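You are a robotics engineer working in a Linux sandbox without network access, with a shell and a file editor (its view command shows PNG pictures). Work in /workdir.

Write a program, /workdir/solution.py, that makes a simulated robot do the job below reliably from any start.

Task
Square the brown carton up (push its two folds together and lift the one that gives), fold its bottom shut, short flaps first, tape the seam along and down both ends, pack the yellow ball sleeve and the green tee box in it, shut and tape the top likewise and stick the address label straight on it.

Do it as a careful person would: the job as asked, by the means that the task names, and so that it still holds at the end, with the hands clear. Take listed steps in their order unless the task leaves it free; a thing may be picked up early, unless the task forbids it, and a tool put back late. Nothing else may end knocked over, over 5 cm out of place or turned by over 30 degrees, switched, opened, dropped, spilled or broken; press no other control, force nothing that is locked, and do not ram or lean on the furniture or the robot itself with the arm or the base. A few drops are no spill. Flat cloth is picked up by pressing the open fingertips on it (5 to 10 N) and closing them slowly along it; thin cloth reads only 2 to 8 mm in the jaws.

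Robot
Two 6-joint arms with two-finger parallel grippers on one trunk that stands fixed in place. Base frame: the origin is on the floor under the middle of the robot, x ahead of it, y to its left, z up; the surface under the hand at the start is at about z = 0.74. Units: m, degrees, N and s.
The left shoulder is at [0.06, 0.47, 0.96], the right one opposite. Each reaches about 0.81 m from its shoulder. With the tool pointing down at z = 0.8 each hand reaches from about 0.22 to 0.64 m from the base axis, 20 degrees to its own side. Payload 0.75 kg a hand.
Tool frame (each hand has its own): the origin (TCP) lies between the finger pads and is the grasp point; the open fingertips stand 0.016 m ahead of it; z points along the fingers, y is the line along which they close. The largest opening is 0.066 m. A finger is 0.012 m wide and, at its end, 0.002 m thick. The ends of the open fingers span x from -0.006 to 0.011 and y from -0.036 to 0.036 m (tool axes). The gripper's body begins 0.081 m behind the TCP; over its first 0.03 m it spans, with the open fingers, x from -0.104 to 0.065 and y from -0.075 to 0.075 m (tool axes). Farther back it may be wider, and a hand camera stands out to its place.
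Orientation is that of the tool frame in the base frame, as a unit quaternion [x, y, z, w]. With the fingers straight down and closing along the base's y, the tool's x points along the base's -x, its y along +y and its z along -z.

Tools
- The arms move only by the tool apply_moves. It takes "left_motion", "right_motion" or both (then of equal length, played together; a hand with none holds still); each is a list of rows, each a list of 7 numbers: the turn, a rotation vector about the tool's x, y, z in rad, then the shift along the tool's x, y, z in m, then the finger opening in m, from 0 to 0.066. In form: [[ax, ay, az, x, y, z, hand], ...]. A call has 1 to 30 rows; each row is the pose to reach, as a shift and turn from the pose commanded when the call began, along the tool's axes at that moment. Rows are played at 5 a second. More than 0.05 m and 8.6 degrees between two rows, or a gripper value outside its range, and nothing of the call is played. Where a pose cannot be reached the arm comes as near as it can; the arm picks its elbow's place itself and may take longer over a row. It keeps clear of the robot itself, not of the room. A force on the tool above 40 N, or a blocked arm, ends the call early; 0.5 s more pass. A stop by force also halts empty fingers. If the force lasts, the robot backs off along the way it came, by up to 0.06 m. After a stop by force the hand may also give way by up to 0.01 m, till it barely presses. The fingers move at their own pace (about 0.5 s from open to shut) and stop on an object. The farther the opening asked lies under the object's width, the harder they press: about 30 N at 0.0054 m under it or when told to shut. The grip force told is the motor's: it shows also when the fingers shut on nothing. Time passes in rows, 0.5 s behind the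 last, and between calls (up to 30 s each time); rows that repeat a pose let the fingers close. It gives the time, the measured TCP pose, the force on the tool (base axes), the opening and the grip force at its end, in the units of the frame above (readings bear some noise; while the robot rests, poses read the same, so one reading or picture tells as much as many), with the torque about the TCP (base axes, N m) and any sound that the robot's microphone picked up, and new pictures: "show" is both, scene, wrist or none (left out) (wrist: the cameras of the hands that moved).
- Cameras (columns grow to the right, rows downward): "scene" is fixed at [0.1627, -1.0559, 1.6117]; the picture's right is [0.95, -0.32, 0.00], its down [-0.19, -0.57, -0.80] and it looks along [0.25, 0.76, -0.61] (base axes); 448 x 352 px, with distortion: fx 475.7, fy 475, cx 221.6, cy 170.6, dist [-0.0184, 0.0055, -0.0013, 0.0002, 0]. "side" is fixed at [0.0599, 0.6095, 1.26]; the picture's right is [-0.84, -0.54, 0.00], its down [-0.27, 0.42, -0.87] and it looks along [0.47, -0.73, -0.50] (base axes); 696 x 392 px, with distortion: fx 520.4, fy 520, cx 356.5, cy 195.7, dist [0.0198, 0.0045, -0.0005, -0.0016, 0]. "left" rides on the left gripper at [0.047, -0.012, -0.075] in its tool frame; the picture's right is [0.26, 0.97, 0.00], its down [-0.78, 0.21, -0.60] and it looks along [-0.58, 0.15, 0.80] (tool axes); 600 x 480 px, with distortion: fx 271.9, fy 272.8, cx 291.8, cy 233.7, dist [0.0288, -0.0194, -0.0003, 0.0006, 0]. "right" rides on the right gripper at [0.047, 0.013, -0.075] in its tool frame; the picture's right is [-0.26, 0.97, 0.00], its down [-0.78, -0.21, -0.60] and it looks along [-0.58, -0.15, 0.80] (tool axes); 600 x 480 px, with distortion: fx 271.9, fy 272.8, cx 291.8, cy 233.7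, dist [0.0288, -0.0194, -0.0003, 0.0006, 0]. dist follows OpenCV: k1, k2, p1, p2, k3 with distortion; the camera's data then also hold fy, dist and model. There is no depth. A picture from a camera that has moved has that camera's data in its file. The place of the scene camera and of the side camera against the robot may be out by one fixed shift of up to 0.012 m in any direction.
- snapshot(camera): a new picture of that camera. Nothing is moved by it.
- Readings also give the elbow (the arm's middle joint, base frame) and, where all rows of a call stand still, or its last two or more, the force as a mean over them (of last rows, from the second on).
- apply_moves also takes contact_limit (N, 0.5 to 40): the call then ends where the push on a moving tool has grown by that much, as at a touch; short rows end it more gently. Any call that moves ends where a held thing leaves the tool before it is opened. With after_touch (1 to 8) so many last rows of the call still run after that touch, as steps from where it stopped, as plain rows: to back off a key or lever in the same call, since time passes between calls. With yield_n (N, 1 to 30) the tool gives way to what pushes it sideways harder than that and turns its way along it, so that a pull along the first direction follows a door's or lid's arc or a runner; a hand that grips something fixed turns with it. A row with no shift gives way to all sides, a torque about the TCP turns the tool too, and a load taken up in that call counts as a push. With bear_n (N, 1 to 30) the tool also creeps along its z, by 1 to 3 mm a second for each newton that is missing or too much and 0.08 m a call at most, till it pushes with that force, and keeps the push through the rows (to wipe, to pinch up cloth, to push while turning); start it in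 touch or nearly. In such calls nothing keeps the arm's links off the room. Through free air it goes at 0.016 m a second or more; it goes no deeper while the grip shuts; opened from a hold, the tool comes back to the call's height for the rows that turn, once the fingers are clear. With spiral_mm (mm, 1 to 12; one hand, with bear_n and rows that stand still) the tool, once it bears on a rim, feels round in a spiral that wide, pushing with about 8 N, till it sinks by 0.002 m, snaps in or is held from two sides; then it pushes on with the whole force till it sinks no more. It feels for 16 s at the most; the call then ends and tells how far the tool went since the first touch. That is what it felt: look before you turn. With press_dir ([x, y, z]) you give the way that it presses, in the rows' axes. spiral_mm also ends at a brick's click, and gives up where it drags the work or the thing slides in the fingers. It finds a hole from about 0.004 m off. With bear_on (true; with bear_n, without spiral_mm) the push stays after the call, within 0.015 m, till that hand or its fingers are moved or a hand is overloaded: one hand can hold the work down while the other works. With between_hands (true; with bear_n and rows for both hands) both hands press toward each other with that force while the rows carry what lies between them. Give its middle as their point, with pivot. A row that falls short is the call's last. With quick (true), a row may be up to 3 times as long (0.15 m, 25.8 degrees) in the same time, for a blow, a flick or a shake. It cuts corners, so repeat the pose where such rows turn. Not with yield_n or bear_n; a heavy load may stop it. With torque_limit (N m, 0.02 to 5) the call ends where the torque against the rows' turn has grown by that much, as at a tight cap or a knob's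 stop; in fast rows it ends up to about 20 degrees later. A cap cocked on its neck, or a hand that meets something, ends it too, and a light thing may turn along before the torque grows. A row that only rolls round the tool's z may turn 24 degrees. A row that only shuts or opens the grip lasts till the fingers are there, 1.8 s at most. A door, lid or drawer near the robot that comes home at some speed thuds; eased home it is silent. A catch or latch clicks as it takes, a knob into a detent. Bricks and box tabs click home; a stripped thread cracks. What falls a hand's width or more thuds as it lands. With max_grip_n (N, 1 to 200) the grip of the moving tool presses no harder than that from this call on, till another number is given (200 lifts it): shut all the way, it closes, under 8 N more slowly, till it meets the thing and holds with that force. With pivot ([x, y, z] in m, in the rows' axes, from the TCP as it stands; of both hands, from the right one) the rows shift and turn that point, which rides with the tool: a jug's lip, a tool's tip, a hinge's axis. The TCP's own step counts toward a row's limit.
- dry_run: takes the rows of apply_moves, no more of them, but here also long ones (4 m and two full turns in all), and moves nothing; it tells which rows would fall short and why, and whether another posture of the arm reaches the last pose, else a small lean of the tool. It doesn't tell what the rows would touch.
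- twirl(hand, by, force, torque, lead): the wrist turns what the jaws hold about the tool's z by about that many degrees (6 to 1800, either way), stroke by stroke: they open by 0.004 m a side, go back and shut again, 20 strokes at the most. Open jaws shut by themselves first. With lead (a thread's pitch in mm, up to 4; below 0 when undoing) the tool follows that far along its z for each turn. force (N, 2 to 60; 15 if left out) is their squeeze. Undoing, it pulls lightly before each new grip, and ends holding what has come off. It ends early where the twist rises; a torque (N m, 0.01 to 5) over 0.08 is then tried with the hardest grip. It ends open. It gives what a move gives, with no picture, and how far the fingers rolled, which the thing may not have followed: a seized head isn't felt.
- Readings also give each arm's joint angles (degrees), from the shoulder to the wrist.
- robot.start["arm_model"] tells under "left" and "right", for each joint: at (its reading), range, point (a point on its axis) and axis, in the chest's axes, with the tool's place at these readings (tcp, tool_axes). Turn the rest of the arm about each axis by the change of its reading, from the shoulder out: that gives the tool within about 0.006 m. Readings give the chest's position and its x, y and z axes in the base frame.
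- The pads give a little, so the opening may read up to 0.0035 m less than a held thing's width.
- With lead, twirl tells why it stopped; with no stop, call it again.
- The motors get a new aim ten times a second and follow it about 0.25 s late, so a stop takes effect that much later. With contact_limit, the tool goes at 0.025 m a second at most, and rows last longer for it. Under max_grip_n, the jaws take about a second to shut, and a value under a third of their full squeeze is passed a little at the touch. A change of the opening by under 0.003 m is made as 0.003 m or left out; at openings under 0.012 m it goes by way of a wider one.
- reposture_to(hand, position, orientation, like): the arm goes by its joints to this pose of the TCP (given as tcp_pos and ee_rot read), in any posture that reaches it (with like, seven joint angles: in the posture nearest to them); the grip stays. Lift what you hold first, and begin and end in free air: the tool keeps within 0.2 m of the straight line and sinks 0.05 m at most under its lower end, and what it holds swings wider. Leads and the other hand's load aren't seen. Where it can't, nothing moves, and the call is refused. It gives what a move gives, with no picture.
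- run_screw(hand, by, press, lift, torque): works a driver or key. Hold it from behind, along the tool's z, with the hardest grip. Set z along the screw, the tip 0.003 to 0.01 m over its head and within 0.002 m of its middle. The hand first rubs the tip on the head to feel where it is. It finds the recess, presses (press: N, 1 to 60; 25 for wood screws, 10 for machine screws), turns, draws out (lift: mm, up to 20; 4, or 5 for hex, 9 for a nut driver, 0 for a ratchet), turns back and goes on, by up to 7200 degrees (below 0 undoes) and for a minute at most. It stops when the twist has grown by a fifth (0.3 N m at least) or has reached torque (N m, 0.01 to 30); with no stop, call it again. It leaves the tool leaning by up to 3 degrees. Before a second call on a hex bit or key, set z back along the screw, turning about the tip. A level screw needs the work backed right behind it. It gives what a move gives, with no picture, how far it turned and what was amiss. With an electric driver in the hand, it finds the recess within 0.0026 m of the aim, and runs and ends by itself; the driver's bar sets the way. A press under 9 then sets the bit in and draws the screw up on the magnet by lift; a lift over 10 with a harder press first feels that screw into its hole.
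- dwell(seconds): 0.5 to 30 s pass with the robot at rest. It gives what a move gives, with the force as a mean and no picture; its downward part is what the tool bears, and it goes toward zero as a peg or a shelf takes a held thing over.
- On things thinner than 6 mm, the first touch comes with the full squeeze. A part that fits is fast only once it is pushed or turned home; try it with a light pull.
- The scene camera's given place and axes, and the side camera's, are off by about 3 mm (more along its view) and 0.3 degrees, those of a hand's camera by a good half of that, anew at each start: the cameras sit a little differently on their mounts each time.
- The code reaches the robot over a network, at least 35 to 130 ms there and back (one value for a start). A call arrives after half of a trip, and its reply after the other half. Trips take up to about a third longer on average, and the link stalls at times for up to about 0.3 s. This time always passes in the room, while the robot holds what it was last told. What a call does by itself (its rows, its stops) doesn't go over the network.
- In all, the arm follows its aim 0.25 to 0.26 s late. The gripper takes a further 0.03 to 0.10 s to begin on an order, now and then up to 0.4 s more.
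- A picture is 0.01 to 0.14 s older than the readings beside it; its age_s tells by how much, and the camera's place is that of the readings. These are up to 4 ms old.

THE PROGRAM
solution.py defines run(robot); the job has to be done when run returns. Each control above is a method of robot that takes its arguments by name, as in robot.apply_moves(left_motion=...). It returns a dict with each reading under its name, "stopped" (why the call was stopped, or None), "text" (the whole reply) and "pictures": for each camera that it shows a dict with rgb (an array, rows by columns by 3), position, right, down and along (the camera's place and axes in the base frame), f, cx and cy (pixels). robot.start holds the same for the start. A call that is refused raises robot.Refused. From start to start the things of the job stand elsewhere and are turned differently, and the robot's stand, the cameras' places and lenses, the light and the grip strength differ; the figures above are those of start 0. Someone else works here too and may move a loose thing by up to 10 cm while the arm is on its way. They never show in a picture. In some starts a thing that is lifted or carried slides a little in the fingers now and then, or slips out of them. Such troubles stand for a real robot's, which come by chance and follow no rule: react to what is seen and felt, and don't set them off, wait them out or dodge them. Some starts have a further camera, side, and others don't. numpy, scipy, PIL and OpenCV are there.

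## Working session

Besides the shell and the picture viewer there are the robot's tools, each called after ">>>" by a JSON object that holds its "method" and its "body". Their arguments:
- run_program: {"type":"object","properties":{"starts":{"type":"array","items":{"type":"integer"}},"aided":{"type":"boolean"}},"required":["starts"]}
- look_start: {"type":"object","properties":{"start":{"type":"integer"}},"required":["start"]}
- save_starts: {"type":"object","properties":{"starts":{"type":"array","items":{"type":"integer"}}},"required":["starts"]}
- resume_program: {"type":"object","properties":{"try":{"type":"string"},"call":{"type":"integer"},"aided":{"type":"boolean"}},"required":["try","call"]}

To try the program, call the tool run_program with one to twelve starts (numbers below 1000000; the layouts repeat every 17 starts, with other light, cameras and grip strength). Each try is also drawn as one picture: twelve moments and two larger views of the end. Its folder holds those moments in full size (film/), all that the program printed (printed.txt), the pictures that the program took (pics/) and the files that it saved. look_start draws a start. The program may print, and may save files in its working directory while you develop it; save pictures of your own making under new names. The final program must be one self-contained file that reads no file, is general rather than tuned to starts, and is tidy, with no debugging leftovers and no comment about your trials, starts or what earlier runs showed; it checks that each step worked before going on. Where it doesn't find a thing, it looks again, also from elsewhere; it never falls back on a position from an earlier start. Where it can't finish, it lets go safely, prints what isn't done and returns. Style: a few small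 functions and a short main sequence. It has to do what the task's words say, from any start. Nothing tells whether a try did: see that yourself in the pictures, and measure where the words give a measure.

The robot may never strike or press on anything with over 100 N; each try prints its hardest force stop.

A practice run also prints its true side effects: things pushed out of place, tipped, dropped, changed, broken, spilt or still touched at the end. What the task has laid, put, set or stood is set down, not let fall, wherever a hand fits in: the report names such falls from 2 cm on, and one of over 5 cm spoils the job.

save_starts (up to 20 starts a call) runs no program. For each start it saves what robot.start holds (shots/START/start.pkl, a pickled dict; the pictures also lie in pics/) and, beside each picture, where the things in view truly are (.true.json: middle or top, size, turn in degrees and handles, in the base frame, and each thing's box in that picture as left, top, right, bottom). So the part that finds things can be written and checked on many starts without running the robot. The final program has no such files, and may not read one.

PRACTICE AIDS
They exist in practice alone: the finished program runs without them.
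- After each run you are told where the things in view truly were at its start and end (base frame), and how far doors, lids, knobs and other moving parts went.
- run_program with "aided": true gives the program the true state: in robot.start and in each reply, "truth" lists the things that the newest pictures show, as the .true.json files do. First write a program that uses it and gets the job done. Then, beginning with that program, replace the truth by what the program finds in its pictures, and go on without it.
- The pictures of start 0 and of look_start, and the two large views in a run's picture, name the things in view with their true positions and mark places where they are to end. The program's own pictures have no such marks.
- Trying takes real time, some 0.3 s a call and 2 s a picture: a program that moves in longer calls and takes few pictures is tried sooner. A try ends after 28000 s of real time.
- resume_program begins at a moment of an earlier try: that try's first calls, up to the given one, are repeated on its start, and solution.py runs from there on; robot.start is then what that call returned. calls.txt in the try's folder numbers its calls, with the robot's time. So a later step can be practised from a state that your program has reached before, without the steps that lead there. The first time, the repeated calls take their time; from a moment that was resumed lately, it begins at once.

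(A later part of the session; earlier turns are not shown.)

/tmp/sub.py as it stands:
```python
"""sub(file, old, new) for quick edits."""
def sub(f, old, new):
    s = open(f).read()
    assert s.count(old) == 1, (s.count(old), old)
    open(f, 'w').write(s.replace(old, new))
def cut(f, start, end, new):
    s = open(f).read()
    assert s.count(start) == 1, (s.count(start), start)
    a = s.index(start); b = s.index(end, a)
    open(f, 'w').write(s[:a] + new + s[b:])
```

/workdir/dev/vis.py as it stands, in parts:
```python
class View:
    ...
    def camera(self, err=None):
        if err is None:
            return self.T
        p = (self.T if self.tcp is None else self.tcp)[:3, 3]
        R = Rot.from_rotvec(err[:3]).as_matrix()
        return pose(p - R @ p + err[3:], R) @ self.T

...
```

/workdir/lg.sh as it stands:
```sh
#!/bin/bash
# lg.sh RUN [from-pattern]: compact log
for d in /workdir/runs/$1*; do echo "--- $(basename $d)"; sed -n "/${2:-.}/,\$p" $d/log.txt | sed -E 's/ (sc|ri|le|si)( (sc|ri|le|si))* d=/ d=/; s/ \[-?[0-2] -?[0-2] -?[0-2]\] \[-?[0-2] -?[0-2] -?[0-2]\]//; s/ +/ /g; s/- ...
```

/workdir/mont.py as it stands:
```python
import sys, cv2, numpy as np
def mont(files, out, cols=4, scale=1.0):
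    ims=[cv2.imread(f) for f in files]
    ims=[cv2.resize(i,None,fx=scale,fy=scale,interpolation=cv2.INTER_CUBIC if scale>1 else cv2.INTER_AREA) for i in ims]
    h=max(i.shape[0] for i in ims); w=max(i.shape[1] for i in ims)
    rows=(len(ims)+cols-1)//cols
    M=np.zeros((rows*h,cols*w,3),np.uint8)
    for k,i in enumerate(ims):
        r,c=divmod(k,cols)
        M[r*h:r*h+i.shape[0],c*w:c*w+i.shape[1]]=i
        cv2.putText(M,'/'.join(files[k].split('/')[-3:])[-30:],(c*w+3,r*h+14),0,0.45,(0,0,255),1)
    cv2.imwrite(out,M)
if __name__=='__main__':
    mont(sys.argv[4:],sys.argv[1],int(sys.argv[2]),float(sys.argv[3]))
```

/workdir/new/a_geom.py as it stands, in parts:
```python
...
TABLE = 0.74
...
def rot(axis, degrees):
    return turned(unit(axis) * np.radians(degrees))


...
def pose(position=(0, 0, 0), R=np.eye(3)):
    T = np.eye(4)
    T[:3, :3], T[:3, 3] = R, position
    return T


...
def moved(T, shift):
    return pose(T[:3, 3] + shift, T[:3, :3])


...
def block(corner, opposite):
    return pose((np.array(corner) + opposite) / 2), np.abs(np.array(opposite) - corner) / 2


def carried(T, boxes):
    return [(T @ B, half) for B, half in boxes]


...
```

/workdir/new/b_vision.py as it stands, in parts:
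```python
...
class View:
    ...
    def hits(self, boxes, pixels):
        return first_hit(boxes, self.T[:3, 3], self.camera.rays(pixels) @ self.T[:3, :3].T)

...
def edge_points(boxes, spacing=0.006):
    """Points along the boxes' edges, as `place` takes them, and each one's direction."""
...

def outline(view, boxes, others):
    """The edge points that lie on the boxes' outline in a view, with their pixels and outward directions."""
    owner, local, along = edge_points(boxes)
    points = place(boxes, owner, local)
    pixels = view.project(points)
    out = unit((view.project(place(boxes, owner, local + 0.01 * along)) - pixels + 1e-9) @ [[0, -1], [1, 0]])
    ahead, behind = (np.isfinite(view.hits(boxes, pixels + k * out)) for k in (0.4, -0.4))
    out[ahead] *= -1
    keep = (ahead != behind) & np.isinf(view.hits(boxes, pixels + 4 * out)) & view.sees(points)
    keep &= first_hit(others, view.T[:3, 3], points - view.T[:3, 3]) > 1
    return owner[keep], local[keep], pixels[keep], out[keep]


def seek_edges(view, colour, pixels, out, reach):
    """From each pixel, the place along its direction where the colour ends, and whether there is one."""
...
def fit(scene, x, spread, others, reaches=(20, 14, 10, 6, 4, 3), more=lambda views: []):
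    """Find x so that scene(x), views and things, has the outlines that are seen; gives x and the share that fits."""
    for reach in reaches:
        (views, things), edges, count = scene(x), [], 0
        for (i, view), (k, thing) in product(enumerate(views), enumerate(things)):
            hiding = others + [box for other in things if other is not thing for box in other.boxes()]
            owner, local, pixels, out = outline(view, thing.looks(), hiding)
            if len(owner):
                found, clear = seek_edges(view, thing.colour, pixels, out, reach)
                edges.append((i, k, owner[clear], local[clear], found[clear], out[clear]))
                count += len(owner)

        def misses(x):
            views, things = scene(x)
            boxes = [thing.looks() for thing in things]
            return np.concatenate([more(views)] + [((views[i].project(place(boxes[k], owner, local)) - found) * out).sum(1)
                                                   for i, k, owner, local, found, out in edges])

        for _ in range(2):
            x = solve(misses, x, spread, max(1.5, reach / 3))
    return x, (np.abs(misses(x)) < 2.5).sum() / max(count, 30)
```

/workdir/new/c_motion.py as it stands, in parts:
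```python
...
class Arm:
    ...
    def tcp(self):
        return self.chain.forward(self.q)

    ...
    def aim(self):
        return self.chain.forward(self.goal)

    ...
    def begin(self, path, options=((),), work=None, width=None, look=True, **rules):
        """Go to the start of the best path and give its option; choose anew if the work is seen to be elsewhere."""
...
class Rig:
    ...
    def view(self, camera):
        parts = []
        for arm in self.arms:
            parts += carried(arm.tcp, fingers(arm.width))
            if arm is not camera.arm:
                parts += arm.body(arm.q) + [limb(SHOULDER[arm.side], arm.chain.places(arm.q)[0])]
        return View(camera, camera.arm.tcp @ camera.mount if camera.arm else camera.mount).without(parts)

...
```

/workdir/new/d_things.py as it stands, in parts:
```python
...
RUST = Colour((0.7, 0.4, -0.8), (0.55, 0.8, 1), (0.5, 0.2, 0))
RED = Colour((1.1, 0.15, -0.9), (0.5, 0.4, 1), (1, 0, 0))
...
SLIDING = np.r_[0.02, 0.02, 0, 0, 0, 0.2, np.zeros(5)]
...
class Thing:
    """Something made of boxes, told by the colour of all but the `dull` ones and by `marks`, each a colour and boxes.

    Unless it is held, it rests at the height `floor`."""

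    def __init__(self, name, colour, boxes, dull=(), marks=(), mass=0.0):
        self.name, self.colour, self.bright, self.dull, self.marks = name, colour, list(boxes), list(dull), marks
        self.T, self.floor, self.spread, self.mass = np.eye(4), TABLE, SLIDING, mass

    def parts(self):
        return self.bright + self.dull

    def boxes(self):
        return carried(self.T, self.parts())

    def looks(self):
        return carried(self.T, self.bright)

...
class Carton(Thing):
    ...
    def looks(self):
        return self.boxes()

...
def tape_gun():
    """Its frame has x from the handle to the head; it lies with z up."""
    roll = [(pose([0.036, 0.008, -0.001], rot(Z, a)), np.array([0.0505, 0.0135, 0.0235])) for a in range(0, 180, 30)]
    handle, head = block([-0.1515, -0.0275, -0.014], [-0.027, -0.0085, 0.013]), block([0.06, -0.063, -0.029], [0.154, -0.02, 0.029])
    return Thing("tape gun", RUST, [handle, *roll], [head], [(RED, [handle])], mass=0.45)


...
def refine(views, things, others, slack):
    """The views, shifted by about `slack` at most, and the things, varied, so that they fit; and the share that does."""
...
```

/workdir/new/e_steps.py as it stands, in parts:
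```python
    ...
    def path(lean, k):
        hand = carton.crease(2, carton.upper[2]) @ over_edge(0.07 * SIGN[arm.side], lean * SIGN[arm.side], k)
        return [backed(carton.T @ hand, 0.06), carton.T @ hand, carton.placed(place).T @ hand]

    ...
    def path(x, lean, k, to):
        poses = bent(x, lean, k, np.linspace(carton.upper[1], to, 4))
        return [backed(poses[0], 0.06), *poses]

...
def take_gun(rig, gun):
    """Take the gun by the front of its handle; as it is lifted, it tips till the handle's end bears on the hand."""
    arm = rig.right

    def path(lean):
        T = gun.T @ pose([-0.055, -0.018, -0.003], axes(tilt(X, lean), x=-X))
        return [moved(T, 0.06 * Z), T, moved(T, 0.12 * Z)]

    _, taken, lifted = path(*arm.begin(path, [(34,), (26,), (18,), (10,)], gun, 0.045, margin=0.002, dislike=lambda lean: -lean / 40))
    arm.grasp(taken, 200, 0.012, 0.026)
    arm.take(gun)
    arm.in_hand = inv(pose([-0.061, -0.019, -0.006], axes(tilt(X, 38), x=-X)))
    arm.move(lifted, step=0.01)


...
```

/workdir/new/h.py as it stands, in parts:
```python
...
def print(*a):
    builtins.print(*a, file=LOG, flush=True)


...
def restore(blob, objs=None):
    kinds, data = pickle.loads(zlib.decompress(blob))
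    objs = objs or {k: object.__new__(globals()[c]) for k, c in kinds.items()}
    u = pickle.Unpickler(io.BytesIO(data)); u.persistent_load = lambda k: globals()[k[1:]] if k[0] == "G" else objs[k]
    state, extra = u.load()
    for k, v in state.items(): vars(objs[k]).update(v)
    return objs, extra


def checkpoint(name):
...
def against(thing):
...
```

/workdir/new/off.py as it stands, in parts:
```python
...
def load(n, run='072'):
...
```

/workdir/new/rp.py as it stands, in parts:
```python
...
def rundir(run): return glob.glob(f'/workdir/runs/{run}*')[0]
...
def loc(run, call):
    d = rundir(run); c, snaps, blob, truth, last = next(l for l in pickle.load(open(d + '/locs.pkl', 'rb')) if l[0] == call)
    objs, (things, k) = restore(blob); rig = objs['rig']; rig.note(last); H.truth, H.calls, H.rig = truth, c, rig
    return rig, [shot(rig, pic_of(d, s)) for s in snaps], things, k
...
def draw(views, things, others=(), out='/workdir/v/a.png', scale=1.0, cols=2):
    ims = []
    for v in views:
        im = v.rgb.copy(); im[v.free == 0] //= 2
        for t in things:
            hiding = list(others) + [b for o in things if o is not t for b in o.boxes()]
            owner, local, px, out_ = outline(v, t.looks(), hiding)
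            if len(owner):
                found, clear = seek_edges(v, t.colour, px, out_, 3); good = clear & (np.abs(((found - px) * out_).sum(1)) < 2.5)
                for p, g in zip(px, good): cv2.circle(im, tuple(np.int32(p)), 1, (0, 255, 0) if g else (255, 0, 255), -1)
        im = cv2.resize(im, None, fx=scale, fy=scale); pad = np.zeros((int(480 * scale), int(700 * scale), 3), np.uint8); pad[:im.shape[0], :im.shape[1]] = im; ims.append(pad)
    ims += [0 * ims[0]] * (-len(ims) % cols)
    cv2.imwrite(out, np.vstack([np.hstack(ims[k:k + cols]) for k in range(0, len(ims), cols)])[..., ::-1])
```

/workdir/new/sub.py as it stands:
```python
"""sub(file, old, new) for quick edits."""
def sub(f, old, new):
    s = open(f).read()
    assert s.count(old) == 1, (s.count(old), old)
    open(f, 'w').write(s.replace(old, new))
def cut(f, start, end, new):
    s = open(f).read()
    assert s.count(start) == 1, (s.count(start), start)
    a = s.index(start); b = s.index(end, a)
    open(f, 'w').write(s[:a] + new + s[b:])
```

View /workdir/v/a.png

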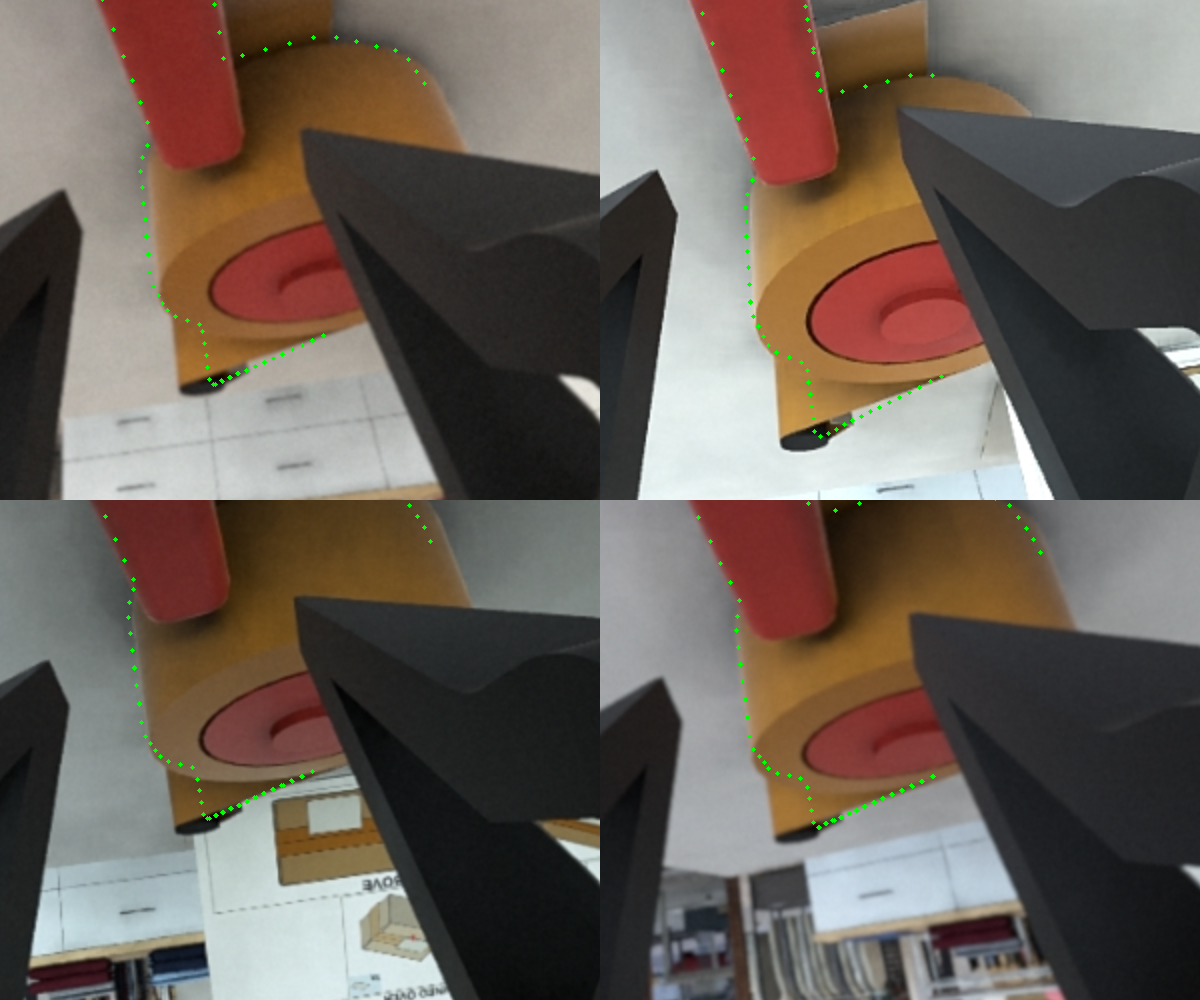

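```bash
cd /workdir/new; cat > ed.py <<'E'
from sub import *
sub('b_vision.py','''def outline(view, boxes, others):
    """The edge points that lie on the boxes' outline in a view, with their pixels and outward directions."""
    owner, local, along = edge_points(boxes)''','''def outline(view, thing, others):
    """The edge points that lie on a thing's outline in a view, with their pixels and outward directions."""
    boxes = thing.looks()
    owner, local, along = edge_points(boxes)''')
sub('b_vision.py','np.isinf(view.hits(boxes, pixels + 4 * out))','np.isinf(view.hits(boxes + carried(thing.T, thing.vague), pixels + 4 * out))')
sub('b_vision.py','outline(view, thing.looks(), hiding)','outline(view, thing, hiding)')
sub('d_things.py','''    Unless it is held, it rests at the height `floor`."""

    def __init__(self, name, colour, boxes, dull=(), marks=(), mass=0.0):
        self.name, self.colour, self.bright, self.dull, self.marks = name, colour, list(boxes), list(dull), marks
        self.T, self.floor, self.spread, self.mass = np.eye(4), TABLE, SLIDING, mass
''','''    No outline shows against its `vague` boxes. Unless it is held, it rests at the height `floor`."""

    def __init__(self, name, colour, boxes, dull=(), marks=(), vague=(), mass=0.0):
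        self.name, self.colour, self.bright, self.dull, self.marks = name, colour, list(boxes), list(dull), marks
        self.T, self.floor, self.spread, self.vague, self.mass = np.eye(4), TABLE, SLIDING, vague, mass
''')
sub('d_things.py','''    return Thing("tape gun", RUST, [handle, *roll], [head], [(RED, [handle])], mass=0.45)''','''    tape, plate = (pose([0.11, 0, 0], rot(Z, -48)), np.array([0.057, 0.002, 0.025])), block([-0.04, -0.03, -0.029], [0, 0.01, -0.025])
    return Thing("tape gun", RUST, [handle, *roll], [head], [(RED, [handle])], [head, tape, plate], mass=0.45)''')
sub('rp.py','outline(v, t.looks(), hiding)','outline(v, t, hiding)')
sub('h.py','''    for k, v in state.items(): vars(objs[k]).update(v)
''','''    for k, v in state.items(): vars(objs[k]).update(v)
    for k, o in objs.items():
        if isinstance(o, Thing): o.vague = tape_gun().vague if k == "gun" else ()
''')
E
python3 ed.py
cat > t9.py <<'E'
from rp import *
import re
ims=[]
for run in ('079_start4','079_start0','079_start9','079_start16','079_start15'):
  for pat in ('take_gun','roll_up','roll_along'):
    calls=[int(m[1]) for l in open(rundir(run)+'/log.txt') if (m:=re.match(r'\s+#(\d+) (see|LOST) tape_strip/'+pat,l))]
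    for c in calls[:1]+calls[-1:]*(pat=='take_gun'):
      res=[]
      for add in (0,1):
        rig, views, things, k = loc(run, c)
        if not add: rig.gun.vague=()
        others=rig.boxes(*things)
        sh, seen, share = refine(views, things, others, 0.003)
        res.append('%.2f %s'%(share, against(seen[-1])[:26]))
      print(run,pat,c,*res,sep=' | ')
      if pat=='take_gun' and c==calls[0]: ims.append((next(v for v in sh if v.camera.name=='right'), seen[0]))
draw([v for v,t in ims[:1]],[ims[0][1]],cols=1)
E
python3 t9.py | cut -c1-200
```

```text
079_start4 | take_gun | 475 | 0.53 err [1 1 0] -0 tilt 0 | 0.50 err [1 1 0] -0 tilt 0
079_start4 | take_gun | 665 | 0.54 err [1 1 0] 0 tilt 0 | 0.53 err [1 1 0] 0 tilt 0
079_start4 | roll_up | 508 | 0.79 err [5 -2 1] dir -0 -0 gri | 0.86 err [5 -2 1] dir -1 -1 gri
079_start4 | roll_along | 517 | 0.82 err [6 0 1] dir 1 0 grip [ | 0.88 err [6 -1 2] dir 1 0 grip 
079_start0 | take_gun | 439 | 0.59 err [4 4 0] -0 tilt 0 | 0.78 err [4 4 0] -0 tilt 0
079_start0 | take_gun | 1050 | 0.60 err [4 4 0] 0 tilt 0 | 0.82 err [4 3 0] -0 tilt 0
079_start0 | roll_up | 449 | 0.89 err [3 3 -1] dir -0 0 grip | 0.89 err [3 2 -1] dir -0 1 grip
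079_start0 | roll_along | 457 | 0.84 err [3 3 -1] dir 2 1 grip  | 0.86 err [3 4 -2] dir 2 1 grip 
079_start9 | take_gun | 523 | 0.60 err [1 -1 0] 1 tilt 0 | 0.84 err [0 0 0] 1 tilt 0
079_start9 | take_gun | 654 | 0.58 err [0 -1 0] 0 tilt 0 | 0.79 err [0 -0 0] 1 tilt 0
079_start9 | roll_up | 534 | 0.80 err [0 -2 0] dir -1 -0 gri | 0.91 err [0 -2 -0] dir -1 -1 gr
079_start9 | roll_along | 543 | 0.82 err [-0 -2 1] dir 1 0 grip | 0.89 err [1 -2 1] dir 1 0 grip 
079_start16 | take_gun | 486 | 0.71 err [2 -2 0] 0 tilt 0 | 0.86 err [3 -1 0] 1 tilt 0
079_start16 | take_gun | 720 | 0.76 err [7 -4 0] -1 tilt 0 | 0.81 err [1 -1 0] 0 tilt 0
079_start16 | roll_up | 497 | 0.86 err [0 -2 1] dir 1 0 grip  | 0.95 err [-1 -3 0] dir 1 -3 gri
079_start16 | roll_along | 507 | 0.77 err [1 -2 1] dir 0 1 grip  | 0.88 err [1 -2 1] dir 0 0 grip 
079_start15 | take_gun | 465 | 0.80 err [5 0 0] 1 tilt 0 | 0.90 err [5 0 0] 1 tilt 0
079_start15 | take_gun | 1139 | 0.85 err [7 -1 0] -0 tilt 0 | 0.91 err [4 0 0] 1 tilt 0
079_start15 | roll_up | 476 | 0.83 err [3 -3 0] dir -0 -0 gri | 0.92 err [4 -4 1] dir -1 -1 gri
079_start15 | roll_along | 485 | 0.82 err [3 -4 2] dir 1 -0 grip | 0.91 err [4 -4 2] dir -0 0 grip
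```

```bash
cd /workdir/new; cat > t9.py <<'E'
from rp import *
rig, views, things, k = loc('079_start4', 475)
others=rig.boxes(*things)
sh, seen, share = refine(views, things, others, 0.003)
draw(sh[:1],seen,others,cols=1,scale=1.6)
v=sh[0]; owner, local, px, o = outline(v, seen[0], others)
found, clear = seek_edges(v, seen[0].colour, px, o, 6)
for p,c,f,oo in zip(px,clear,found,o): print(p.round(), c, ((f-p)@oo).round(1), end=' ; ')
E
python3 t9.py
```

```text
[287.   5.] True 3.9 ; [292.  31.] True 3.3 ; [297.  54.] True 3.0 ; [301.  73.] True 2.5 ; [288.   9.] True 4.3 ; [292.  28.] True 3.6 ; [295.  46.] True 3.4 ; [298.  62.] True 3.1 ; [301.  77.] True 2.8 ; [208.  -0.] True 1.1 ; [219.  27.] True 0.2 ; [229.  51.] True 0.2 ; [237.  71.] True 0.1 ; [245.  90.] True -0.0 ; [251. 106.] True -0.0 ; [257. 120.] True -0.0 ; [262. 133.] True -0.1 ; [267. 144.] True 0.2 ; [271. 155.] True 0.0 ; [275. 165.] True 0.2 ; [346. 123.] False 2.9 ; [358. 120.] False 1.3 ; [274. 181.] False 0.1 ; [276. 175.] True 0.2 ; [273. 188.] False -1.1 ; [274. 196.] False -1.1 ; [275. 204.] False -1.1 ; [273. 188.] False -1.1 ; [274. 196.] False -1.0 ; [275. 204.] False -1.1 ; [419. 147.] False 1.5 ; [415. 142.] False 2.7 ; [411. 136.] False 2.1 ; [406. 130.] True 0.2 ; [399. 126.] True -0.4 ; [390. 124.] True 0.7 ; [380. 122.] True 0.3 ; [370. 120.] True -1.4 ; 
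```

View /workdir/v/a.png

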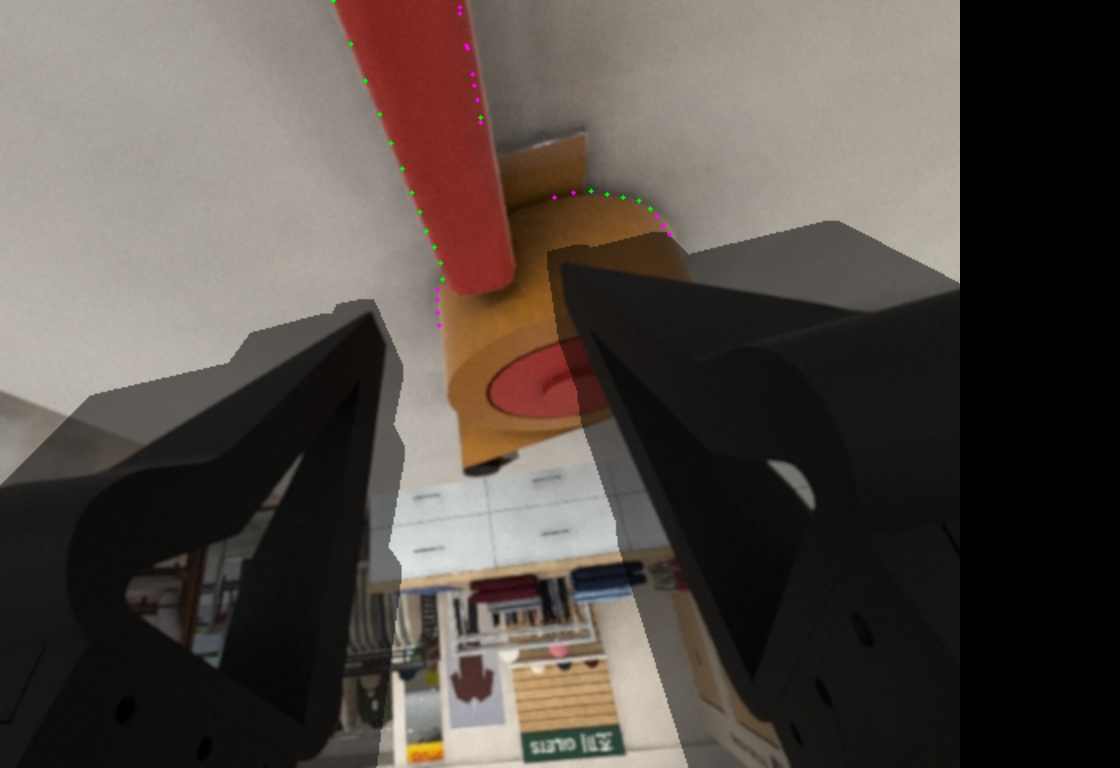

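```bash
cd /workdir/new; cat > ed.py <<'E'
from sub import *
sub('d_things.py','[-0.027, -0.0085, 0.013]','[-0.027, -0.0075, 0.013]')
sub('e_steps.py','return [moved(T, 0.06 * Z), T, moved(T, 0.12 * Z)]','return [moved(T, 0.12 * Z), T]')
sub('e_steps.py','_, taken, lifted = path(*arm.begin(path, [(34,)','lifted, taken = path(*arm.begin(path, [(34,)')
E
python3 ed.py; cd ..; ./lg.sh 079_start16 "== 11" | cut -c1-200 | grep -v "turn/" | head -70; ./lg.sh 079_start0 "== 11" | grep -E "take_gun|put_down|roll_up|grasp"
```

```text
--- 079_start16
== 11 tape_strip tape gun #476 t=622 cpu=91
 #486 see tape_strip/take_gun tape gun 0.71 0.72 d=1 [476 -676] -13 err [2 -2 0] 0 tilt 0
 r tape_strip/take_gun cost 0.40 [34] [-37 15 129 74 14 -88]
 #489 grasp r tape_strip/take_gun w=21.8 f=21
 r tape_strip/roll_up cost 0.18 [] [ 51 -9 99 -43 61 -112]
 #497 see tape_strip/roll_up 0.86 d=9 [400 -35] 91 sk 92 err [4 -1 0] 0 w90 b 90 94 90 90 err [0 -2 1] dir 1 0 grip [-60 -17 -1] [ 0.67 0. 0.74]
 #507 see tape_strip/roll_along 0.77 0.77 d=3 [400 -33] 91 sk 92 err [4 -1 0] 0 w90 b 90 94 90 90 err [1 -2 1] dir 0 1 grip [-63 -16 -2] [ 0.67 0.01 0.74]
 #509 press r tape_strip/roll_along [0 0 1] [1. 3. 6.]
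 #511 move/play heard: snap
 #516 see tape_strip/roll_along 0.91 d=3 [401 -34] 92 sk 93 err [5 -3 0] 1 w90 b 90 94 90 90 err [1 -2 0] dir -1 0 grip [-66 -17 -2] [ 0.67 0.03 0.74]
 r tape_strip/put_down cost 0.43 [] [-38 5 130 47 20 -60]
 #530 shows tape/tape_strip 1.00
 #535 shows tape/tape_strip 1.00
== 12 turn #538 t=696 cpu=97
 #573 see tape/turn 0.93 d=7 [349 -6] 179 sk 90 err [3 1 0] 0 w90 b 90 94 90 90
 #605 see tape/turn 0.95 d=8 [397 -36] -91 sk 90 err [3 -1 0] 0 w90 b 90 94 90 90
== 13 hold_shut #606 t=780 cpu=116
 #612 see hold_shut/on_flaps 0.93 d=1 [397 -35] 88 sk 91 err [3 0 0] -1 w90 b 90 94 90 90
 l hold_shut/on_flaps cost 0.34 [45, -1] [ 40 21 88 48 50 -76]
 #615 press l hold_shut/press_flaps [0 0 2] [0. 2. 11.]
 #617 press l hold_shut/press_flaps [0 0 1] [-1. 3. 17.]
== 14 tape_strip tape gun #618 t=792 cpu=117
 #626 see tape_strip/take_gun tape gun 0.68 0.72 0.71 0.71 d=5 [474 -674] -12 err [2 -2 0] 0 tilt 0
 r tape_strip/take_gun cost 0.40 [34] [-37 15 129 71 15 -85]
 #629 grasp r tape_strip/take_gun w=21.8 f=21
 #630 STOP tape_strip/take_gun stopped in row 11 (right hand): the held thing left the tool; the commanded pose is now the measured one
Beginning a step anew, as a move ended early (stopped in row 11 (right hand): the held thing left the tool; the commanded pose is now the measured one).
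 #639 see tape tape gun 0.79 0.82 d=33 [460 -691] -9 
 #647 see tape_strip/take_gun tape gun 0.67 0.74 0.74 d=12 [463 -695] -12 err [10 -5 0] -2 tilt 0
 r tape_strip/take_gun cost 0.65 [34] [-43 15 128 70 20 -92]
 #650 grasp r tape_strip/take_gun w=22.0 f=20
 r tape_strip/roll_up cost 0.18 [] [ 53 -10 100 -45 64 -109]
 #657 see tape_strip/roll_up 0.82 d=2 [397 -36] 89 sk 92 err [3 1 0] 0 w90 b 90 94 90 90 err [1 -2 0] dir 0 0 grip [-52 -17 -3] [ 0.64 0.02 0.77]
 #671 see tape_strip/roll_along 0.82 d=88 [397 50] 90 sk 90 err [4 -5 0] 0 w90 b 90 94 90 90 err [1 -3 0] dir 0 0 grip [-51 -18 -4] [ 0.64 0. 0.77]
 #673 press r tape_strip/roll_along [0 0 0] [1. 2. 5.]
Beginning a step anew, as the right hand cannot follow its path.
 #674 travel/repose heard: snap
 r withdraw/put_down cost 0.31 [] [-41 8 126 47 23 -65]
 #688 see tape tape gun 0.82 d=8 [463 -692] -10 
 #696 see tape_strip/take_gun tape gun 0.67 0.75 0.76 d=12 [467 -697] -13 err [9 -5 0] -1 tilt 0
 r tape_strip/take_gun cost 0.63 [34] [-42 15 128 70 19 -91]
 #699 grasp r tape_strip/take_gun w=21.8 f=21
 why: 0 of 1 options have postures
 r tape_strip/roll_up cost inf None False
Beginning a step anew, as the right hand has no room for its work.
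 r withdraw/put_down cost 0.21 [] [-42 7 127 48 22 -65]
 #712 see tape tape gun 0.84 d=13 [458 -693] -10 
 #720 see tape_strip/take_gun tape gun 0.76 0.78 d=10 [460 -697] -13 err [7 -4 0] -1 tilt 0
 r tape_strip/take_gun cost 0.62 [34] [-43 15 129 72 19 -92]
 #723 grasp r tape_strip/take_gun w=21.8 f=21
 #724 STOP tape_strip/take_gun stopped in row 7 (right hand): the held thing left the tool; the commanded pose is now the measured one
FAILED #724 <run_path>.Failed: a move ended early (stopped in row 7 (right hand): the held thing left the tool; the commanded pose is now the measured one)

end w90 b 90 94 90 90
 #439 see tape_strip/take_gun tape gun 0.59 0.58 0.61 0.61 d=3 [532 -490] 0 err [4 4 0] 0 tilt 0
 r tape_strip/take_gun cost 0.36 [18] [ -4 18 118 -2 28 -9]
 #442 grasp r tape_strip/take_gun w=21.7 f=30
 r tape_strip/roll_up cost 0.16 [] [ 48 -12 103 -48 58 -121]
 #449 see tape_strip/roll_up 0.89 d=16 [408 -62] 91 sk 91 err [4 3 -1] 0 w90 b 90 97 90 90 err [3 3 -1] dir 0 0 grip [-61 -17 -5] [ 0.63 0.02 0.77]
 r tape_strip/put_down cost 0.14 [] [ -5 9 118 -2 36 -8]
 #569 see tape_strip/take_gun tape gun 0.61 0.6 0.6 0.58 d=8 [524 -490] 0 err [3 4 0] 0 tilt 0
 r tape_strip/take_gun cost 0.36 [18] [ -4 17 118 -2 28 -8]
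 #572 grasp r tape_strip/take_gun w=21.7 f=29
 r tape_strip/roll_up cost 0.17 [] [ 50 -13 103 -49 60 -119]
 #579 see tape_strip/roll_up 0.77 0.56 0.58 0.63 d=1 [408 -67] 90 sk 90 err [3 4 0] 0 w90 b 90 97 90 90 err [3 2 -1] dir 0 0 grip [-63 -18 -5] [ 0.62 0.02 0.78]
 r tape_strip/put_down cost 0.20 [] [ -5 8 120 -2 35 -9]
 #671 grasp l fill/hold w=2.8 f=18
 #687 grasp l pack/pick w=45.0 f=14
 #718 grasp l pack/pick w=48.7 f=13
 #749 grasp l shut_right/hold w=2.8 f=18
 #782 grasp l shut_right/hold w=2.5 f=18
 #819 grasp r shut_left/hold w=2.5 f=18
 #847 grasp r shut_left/bend_long w=2.5 f=18
 #864 grasp r shut_long/bend_long w=2.5 f=18
 #894 see tape_strip/take_gun tape gun 0.63 0.63 0.61 0.61 d=7 [519 -495] 0 err [4 3 0] 0 tilt 0
 r tape_strip/take_gun cost 0.31 [18] [ -5 16 120 -1 27 -10]
 #897 grasp r tape_strip/take_gun w=21.7 f=30
 r tape_strip/roll_up cost 0.16 [] [ 49 -10 115 -56 50 -107]
 #907 LOST tape_strip/roll_up [0.39, 0.39, 0.38, 0.27] sc le err [7 7 2] -1 w90 t 90 90 90 90
 r withdraw/put_down cost 0.21 [] [ -5 8 120 -2 35 -10]
 #927 see tape_strip/take_gun tape gun 0.58 0.64 0.64 0.64 d=2 [515 -497] -1 err [5 3 0] 0 tilt 0
 r tape_strip/take_gun cost 0.29 [18] [ -6 14 122 -1 27 -10]
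 #930 grasp r tape_strip/take_gun w=21.7 f=29
 r tape_strip/roll_up cost 0.16 [] [ 49 -10 114 -56 50 -107]
 #937 see tape_strip/roll_up 0.81 d=4 [413 -67] 90 sk 91 err [4 5 2] 0 w90 t 90 90 90 90 err [2 1 1] dir 0 0 grip [-60 -19 -5] [ 0.64 0.02 0.77]
 r tape_strip/put_down cost 0.25 [] [ -5 7 122 -3 35 -7]
 #1050 see tape_strip/take_gun tape gun 0.6 0.59 0.6 0.61 d=5 [511 -498] -1 err [4 4 0] 0 tilt 0
 r tape_strip/take_gun cost 0.28 [18] [ -5 15 122 -2 26 -9]
 #1053 grasp r tape_strip/take_gun w=21.7 f=30
 r tape_strip/roll_up cost 0.16 [] [ 50 -11 116 -57 50 -106]
 #1060 see tape_strip/roll_up 0.88 d=2 [408 -67] 90 sk 89 err [4 3 2] 0 w90 t 90 90 90 90 err [3 1 1] dir -1 0 grip [-60 -19 -6] [ 0.63 0.04 0.78]
 r tape_strip/put_down cost 0.32 [] [ -6 6 123 -2 34 -8]
 #1123 grasp l stick_label/peel w=0.0 f=30
```

```bash
cd /workdir; sed -n '655,676p' runs/079_start16/calls.txt | cut -c1-200; cat new/t10.py 2>/dev/null; cd new; cat > t9.py <<'E'
from rp import *
ims=[]
for c in (657,671):
    rig, views, things, k = loc('079_start16', c)
    for v in views:
        if v.camera.name!='left': ims.append(cv2.resize(v.rgb,(520,380)))
    print(c, rig.left.tcp[:3,3].round(3), rig.right.tcp[:3,3].round(3), rig.last['left_wrist_force'], len(views))
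cv2.imwrite('/workdir/v/a.png', np.vstack([np.hstack(ims[:3]),np.hstack(ims[3:])])[...,::-1])
E
python3 t9.py
```

```text
655 833.9 s snapshot
656 834.0 s snapshot
657 834.1 s snapshot
658 836.7 s apply_moves
659 838.1 s apply_moves
660 838.9 s apply_moves
661 839.8 s apply_moves
662 840.6 s apply_moves
663 841.6 s apply_moves
664 842.4 s apply_moves
665 846.7 s apply_moves
666 849.3 s apply_moves
667 850.4 s dwell
668 850.5 s snapshot
669 850.7 s snapshot
670 850.8 s snapshot
671 850.9 s snapshot
672 857.1 s apply_moves
673 858.1 s apply_moves
674 859.4 s reposture_to
675 861.1 s reposture_to
676 862.8 s reposture_to
657 [0.403 0.043 0.935] [ 0.399 -0.225  1.143] [-0.7, 0.1, 0.3] 3
671 [0.404 0.043 0.937] [ 0.398 -0.173  1.14 ] [-0.8, 0.2, -0.2] 4Traceback (most recent call last):
  File "/workdir/new/t9.py", line 8, in <module>
    cv2.imwrite('/workdir/v/a.png', np.vstack([np.hstack(ims[:3]),np.hstack(ims[3:])])[...,::-1])
                                    ~~~~~~~~~^^^^^^^^^^^^^^^^^^^^^^^^^^^^^^^^^^^^^^^^^
    return _nx.concatenate(arrs, 0, dtype=dtype, casting=casting)
           ~~~~~~~~~~~~~~~^^^^^^^^^^^^^^^^^^^^^^^^^^^^^^^^^^^^^^^
ValueError: all the input array dimensions except for the concatenation axis must match exactly, but along dimension 1, the array at index 0 has size 1560 and the array at index 1 has size 1040
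```

View /workdir/v/a.png

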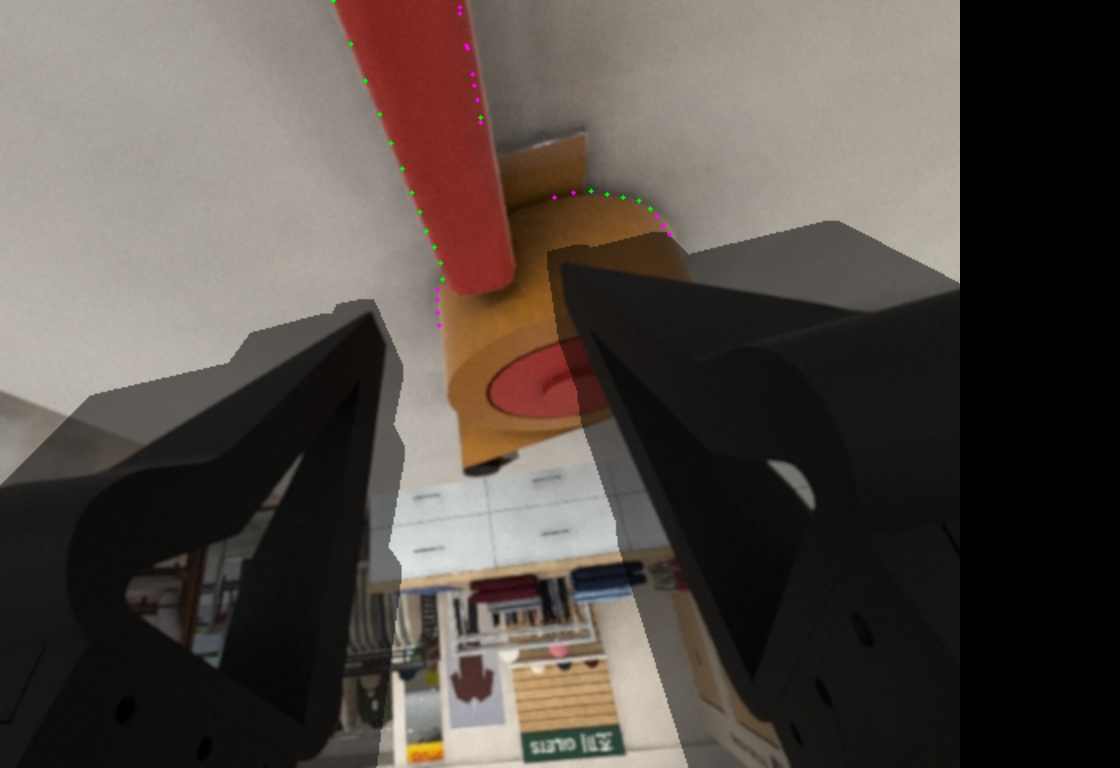

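```bash
cd /workdir/new; cat > t9.py <<'E'
from rp import *
for c in (612,626,639,647,657):
    rig, views, things, k = loc('079_start16', c)
    print(c, rig.left.tcp[:3,3].round(3), rig.left.aim[:3,3].round(3), rig.last['left_wrist_force'], rig.last['left_width'])
E
python3 t9.py; sed -n '626,640p' ../runs/079_start16/calls.txt; ls ../runs/079_start16; grep -n "left the tool" -A6 ../runs/079_start16/printed.txt | head
```

```text
612 [0.398 0.041 0.978] [0.398 0.041 0.979] [0.3, 0.2, 1.6] 0.0661
626 [0.402 0.043 0.935] [0.4   0.041 0.934] [-0.8, 2.7, 17.8] 0.0365
639 [0.403 0.043 0.935] [0.4   0.041 0.934] [0.6, -0.4, 0.4] 0.0356
647 [0.403 0.043 0.935] [0.4   0.041 0.934] [0.3, 0.7, 1.0] 0.0356
657 [0.403 0.043 0.935] [0.4   0.041 0.934] [-0.7, 0.1, 0.3] 0.0356
626 798.3 s snapshot
627 800.3 s apply_moves
628 802.1 s apply_moves
629 803.3 s apply_moves
630 806.5 s apply_moves
631 807.5 s apply_moves
632 809.1 s apply_moves
633 810.8 s reposture_to
634 812.5 s reposture_to
635 813.6 s dwell
636 813.7 s snapshot
637 813.9 s snapshot
638 814.0 s snapshot
639 814.1 s snapshot
640 816.0 s apply_moves
calls.txt
film
film.png
locs.pkl
log.txt
pics
printed.txt
solution.py
state01.bin
state02.bin
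state03.bin
state04.bin
state05.bin
state06.bin
state07.bin
state08.bin
state09.bin
state10.bin
state11.bin
state12.bin
state13.bin
state14.bin
```

```bash
cd /workdir; cat runs/079_start16/printed.txt | tail -5; python3 mont.py v/a.png 2 1 $(ls runs/079_start16/pics/*.png | sort -t/ -k4 -n | tail -4); python3 - <<'E'
import pickle
l=pickle.load(open('/workdir/runs/079_start16/locs.pkl','rb'))
for c,s,b,t,last in l:
    if c in (486,626,639,647,688,696,712,720):
        g=t['red tape gun']; print(c,g['call'],g['centre'],g['yaw'],g['tilt'])
E
```

```text
486 486 [0.474, -0.674, 0.769] -13.0 0
626 626 [0.472, -0.672, 0.769] -12.0 0
639 633 [0.453, -0.69, 0.769] -10.0 0
647 647 [0.453, -0.69, 0.769] -10.0 0
688 682 [0.458, -0.692, 0.769] -12.0 0
696 696 [0.458, -0.692, 0.769] -12.0 0
712 706 [0.453, -0.693, 0.769] -12.0 0
720 720 [0.453, -0.693, 0.769] -12.0 0
```

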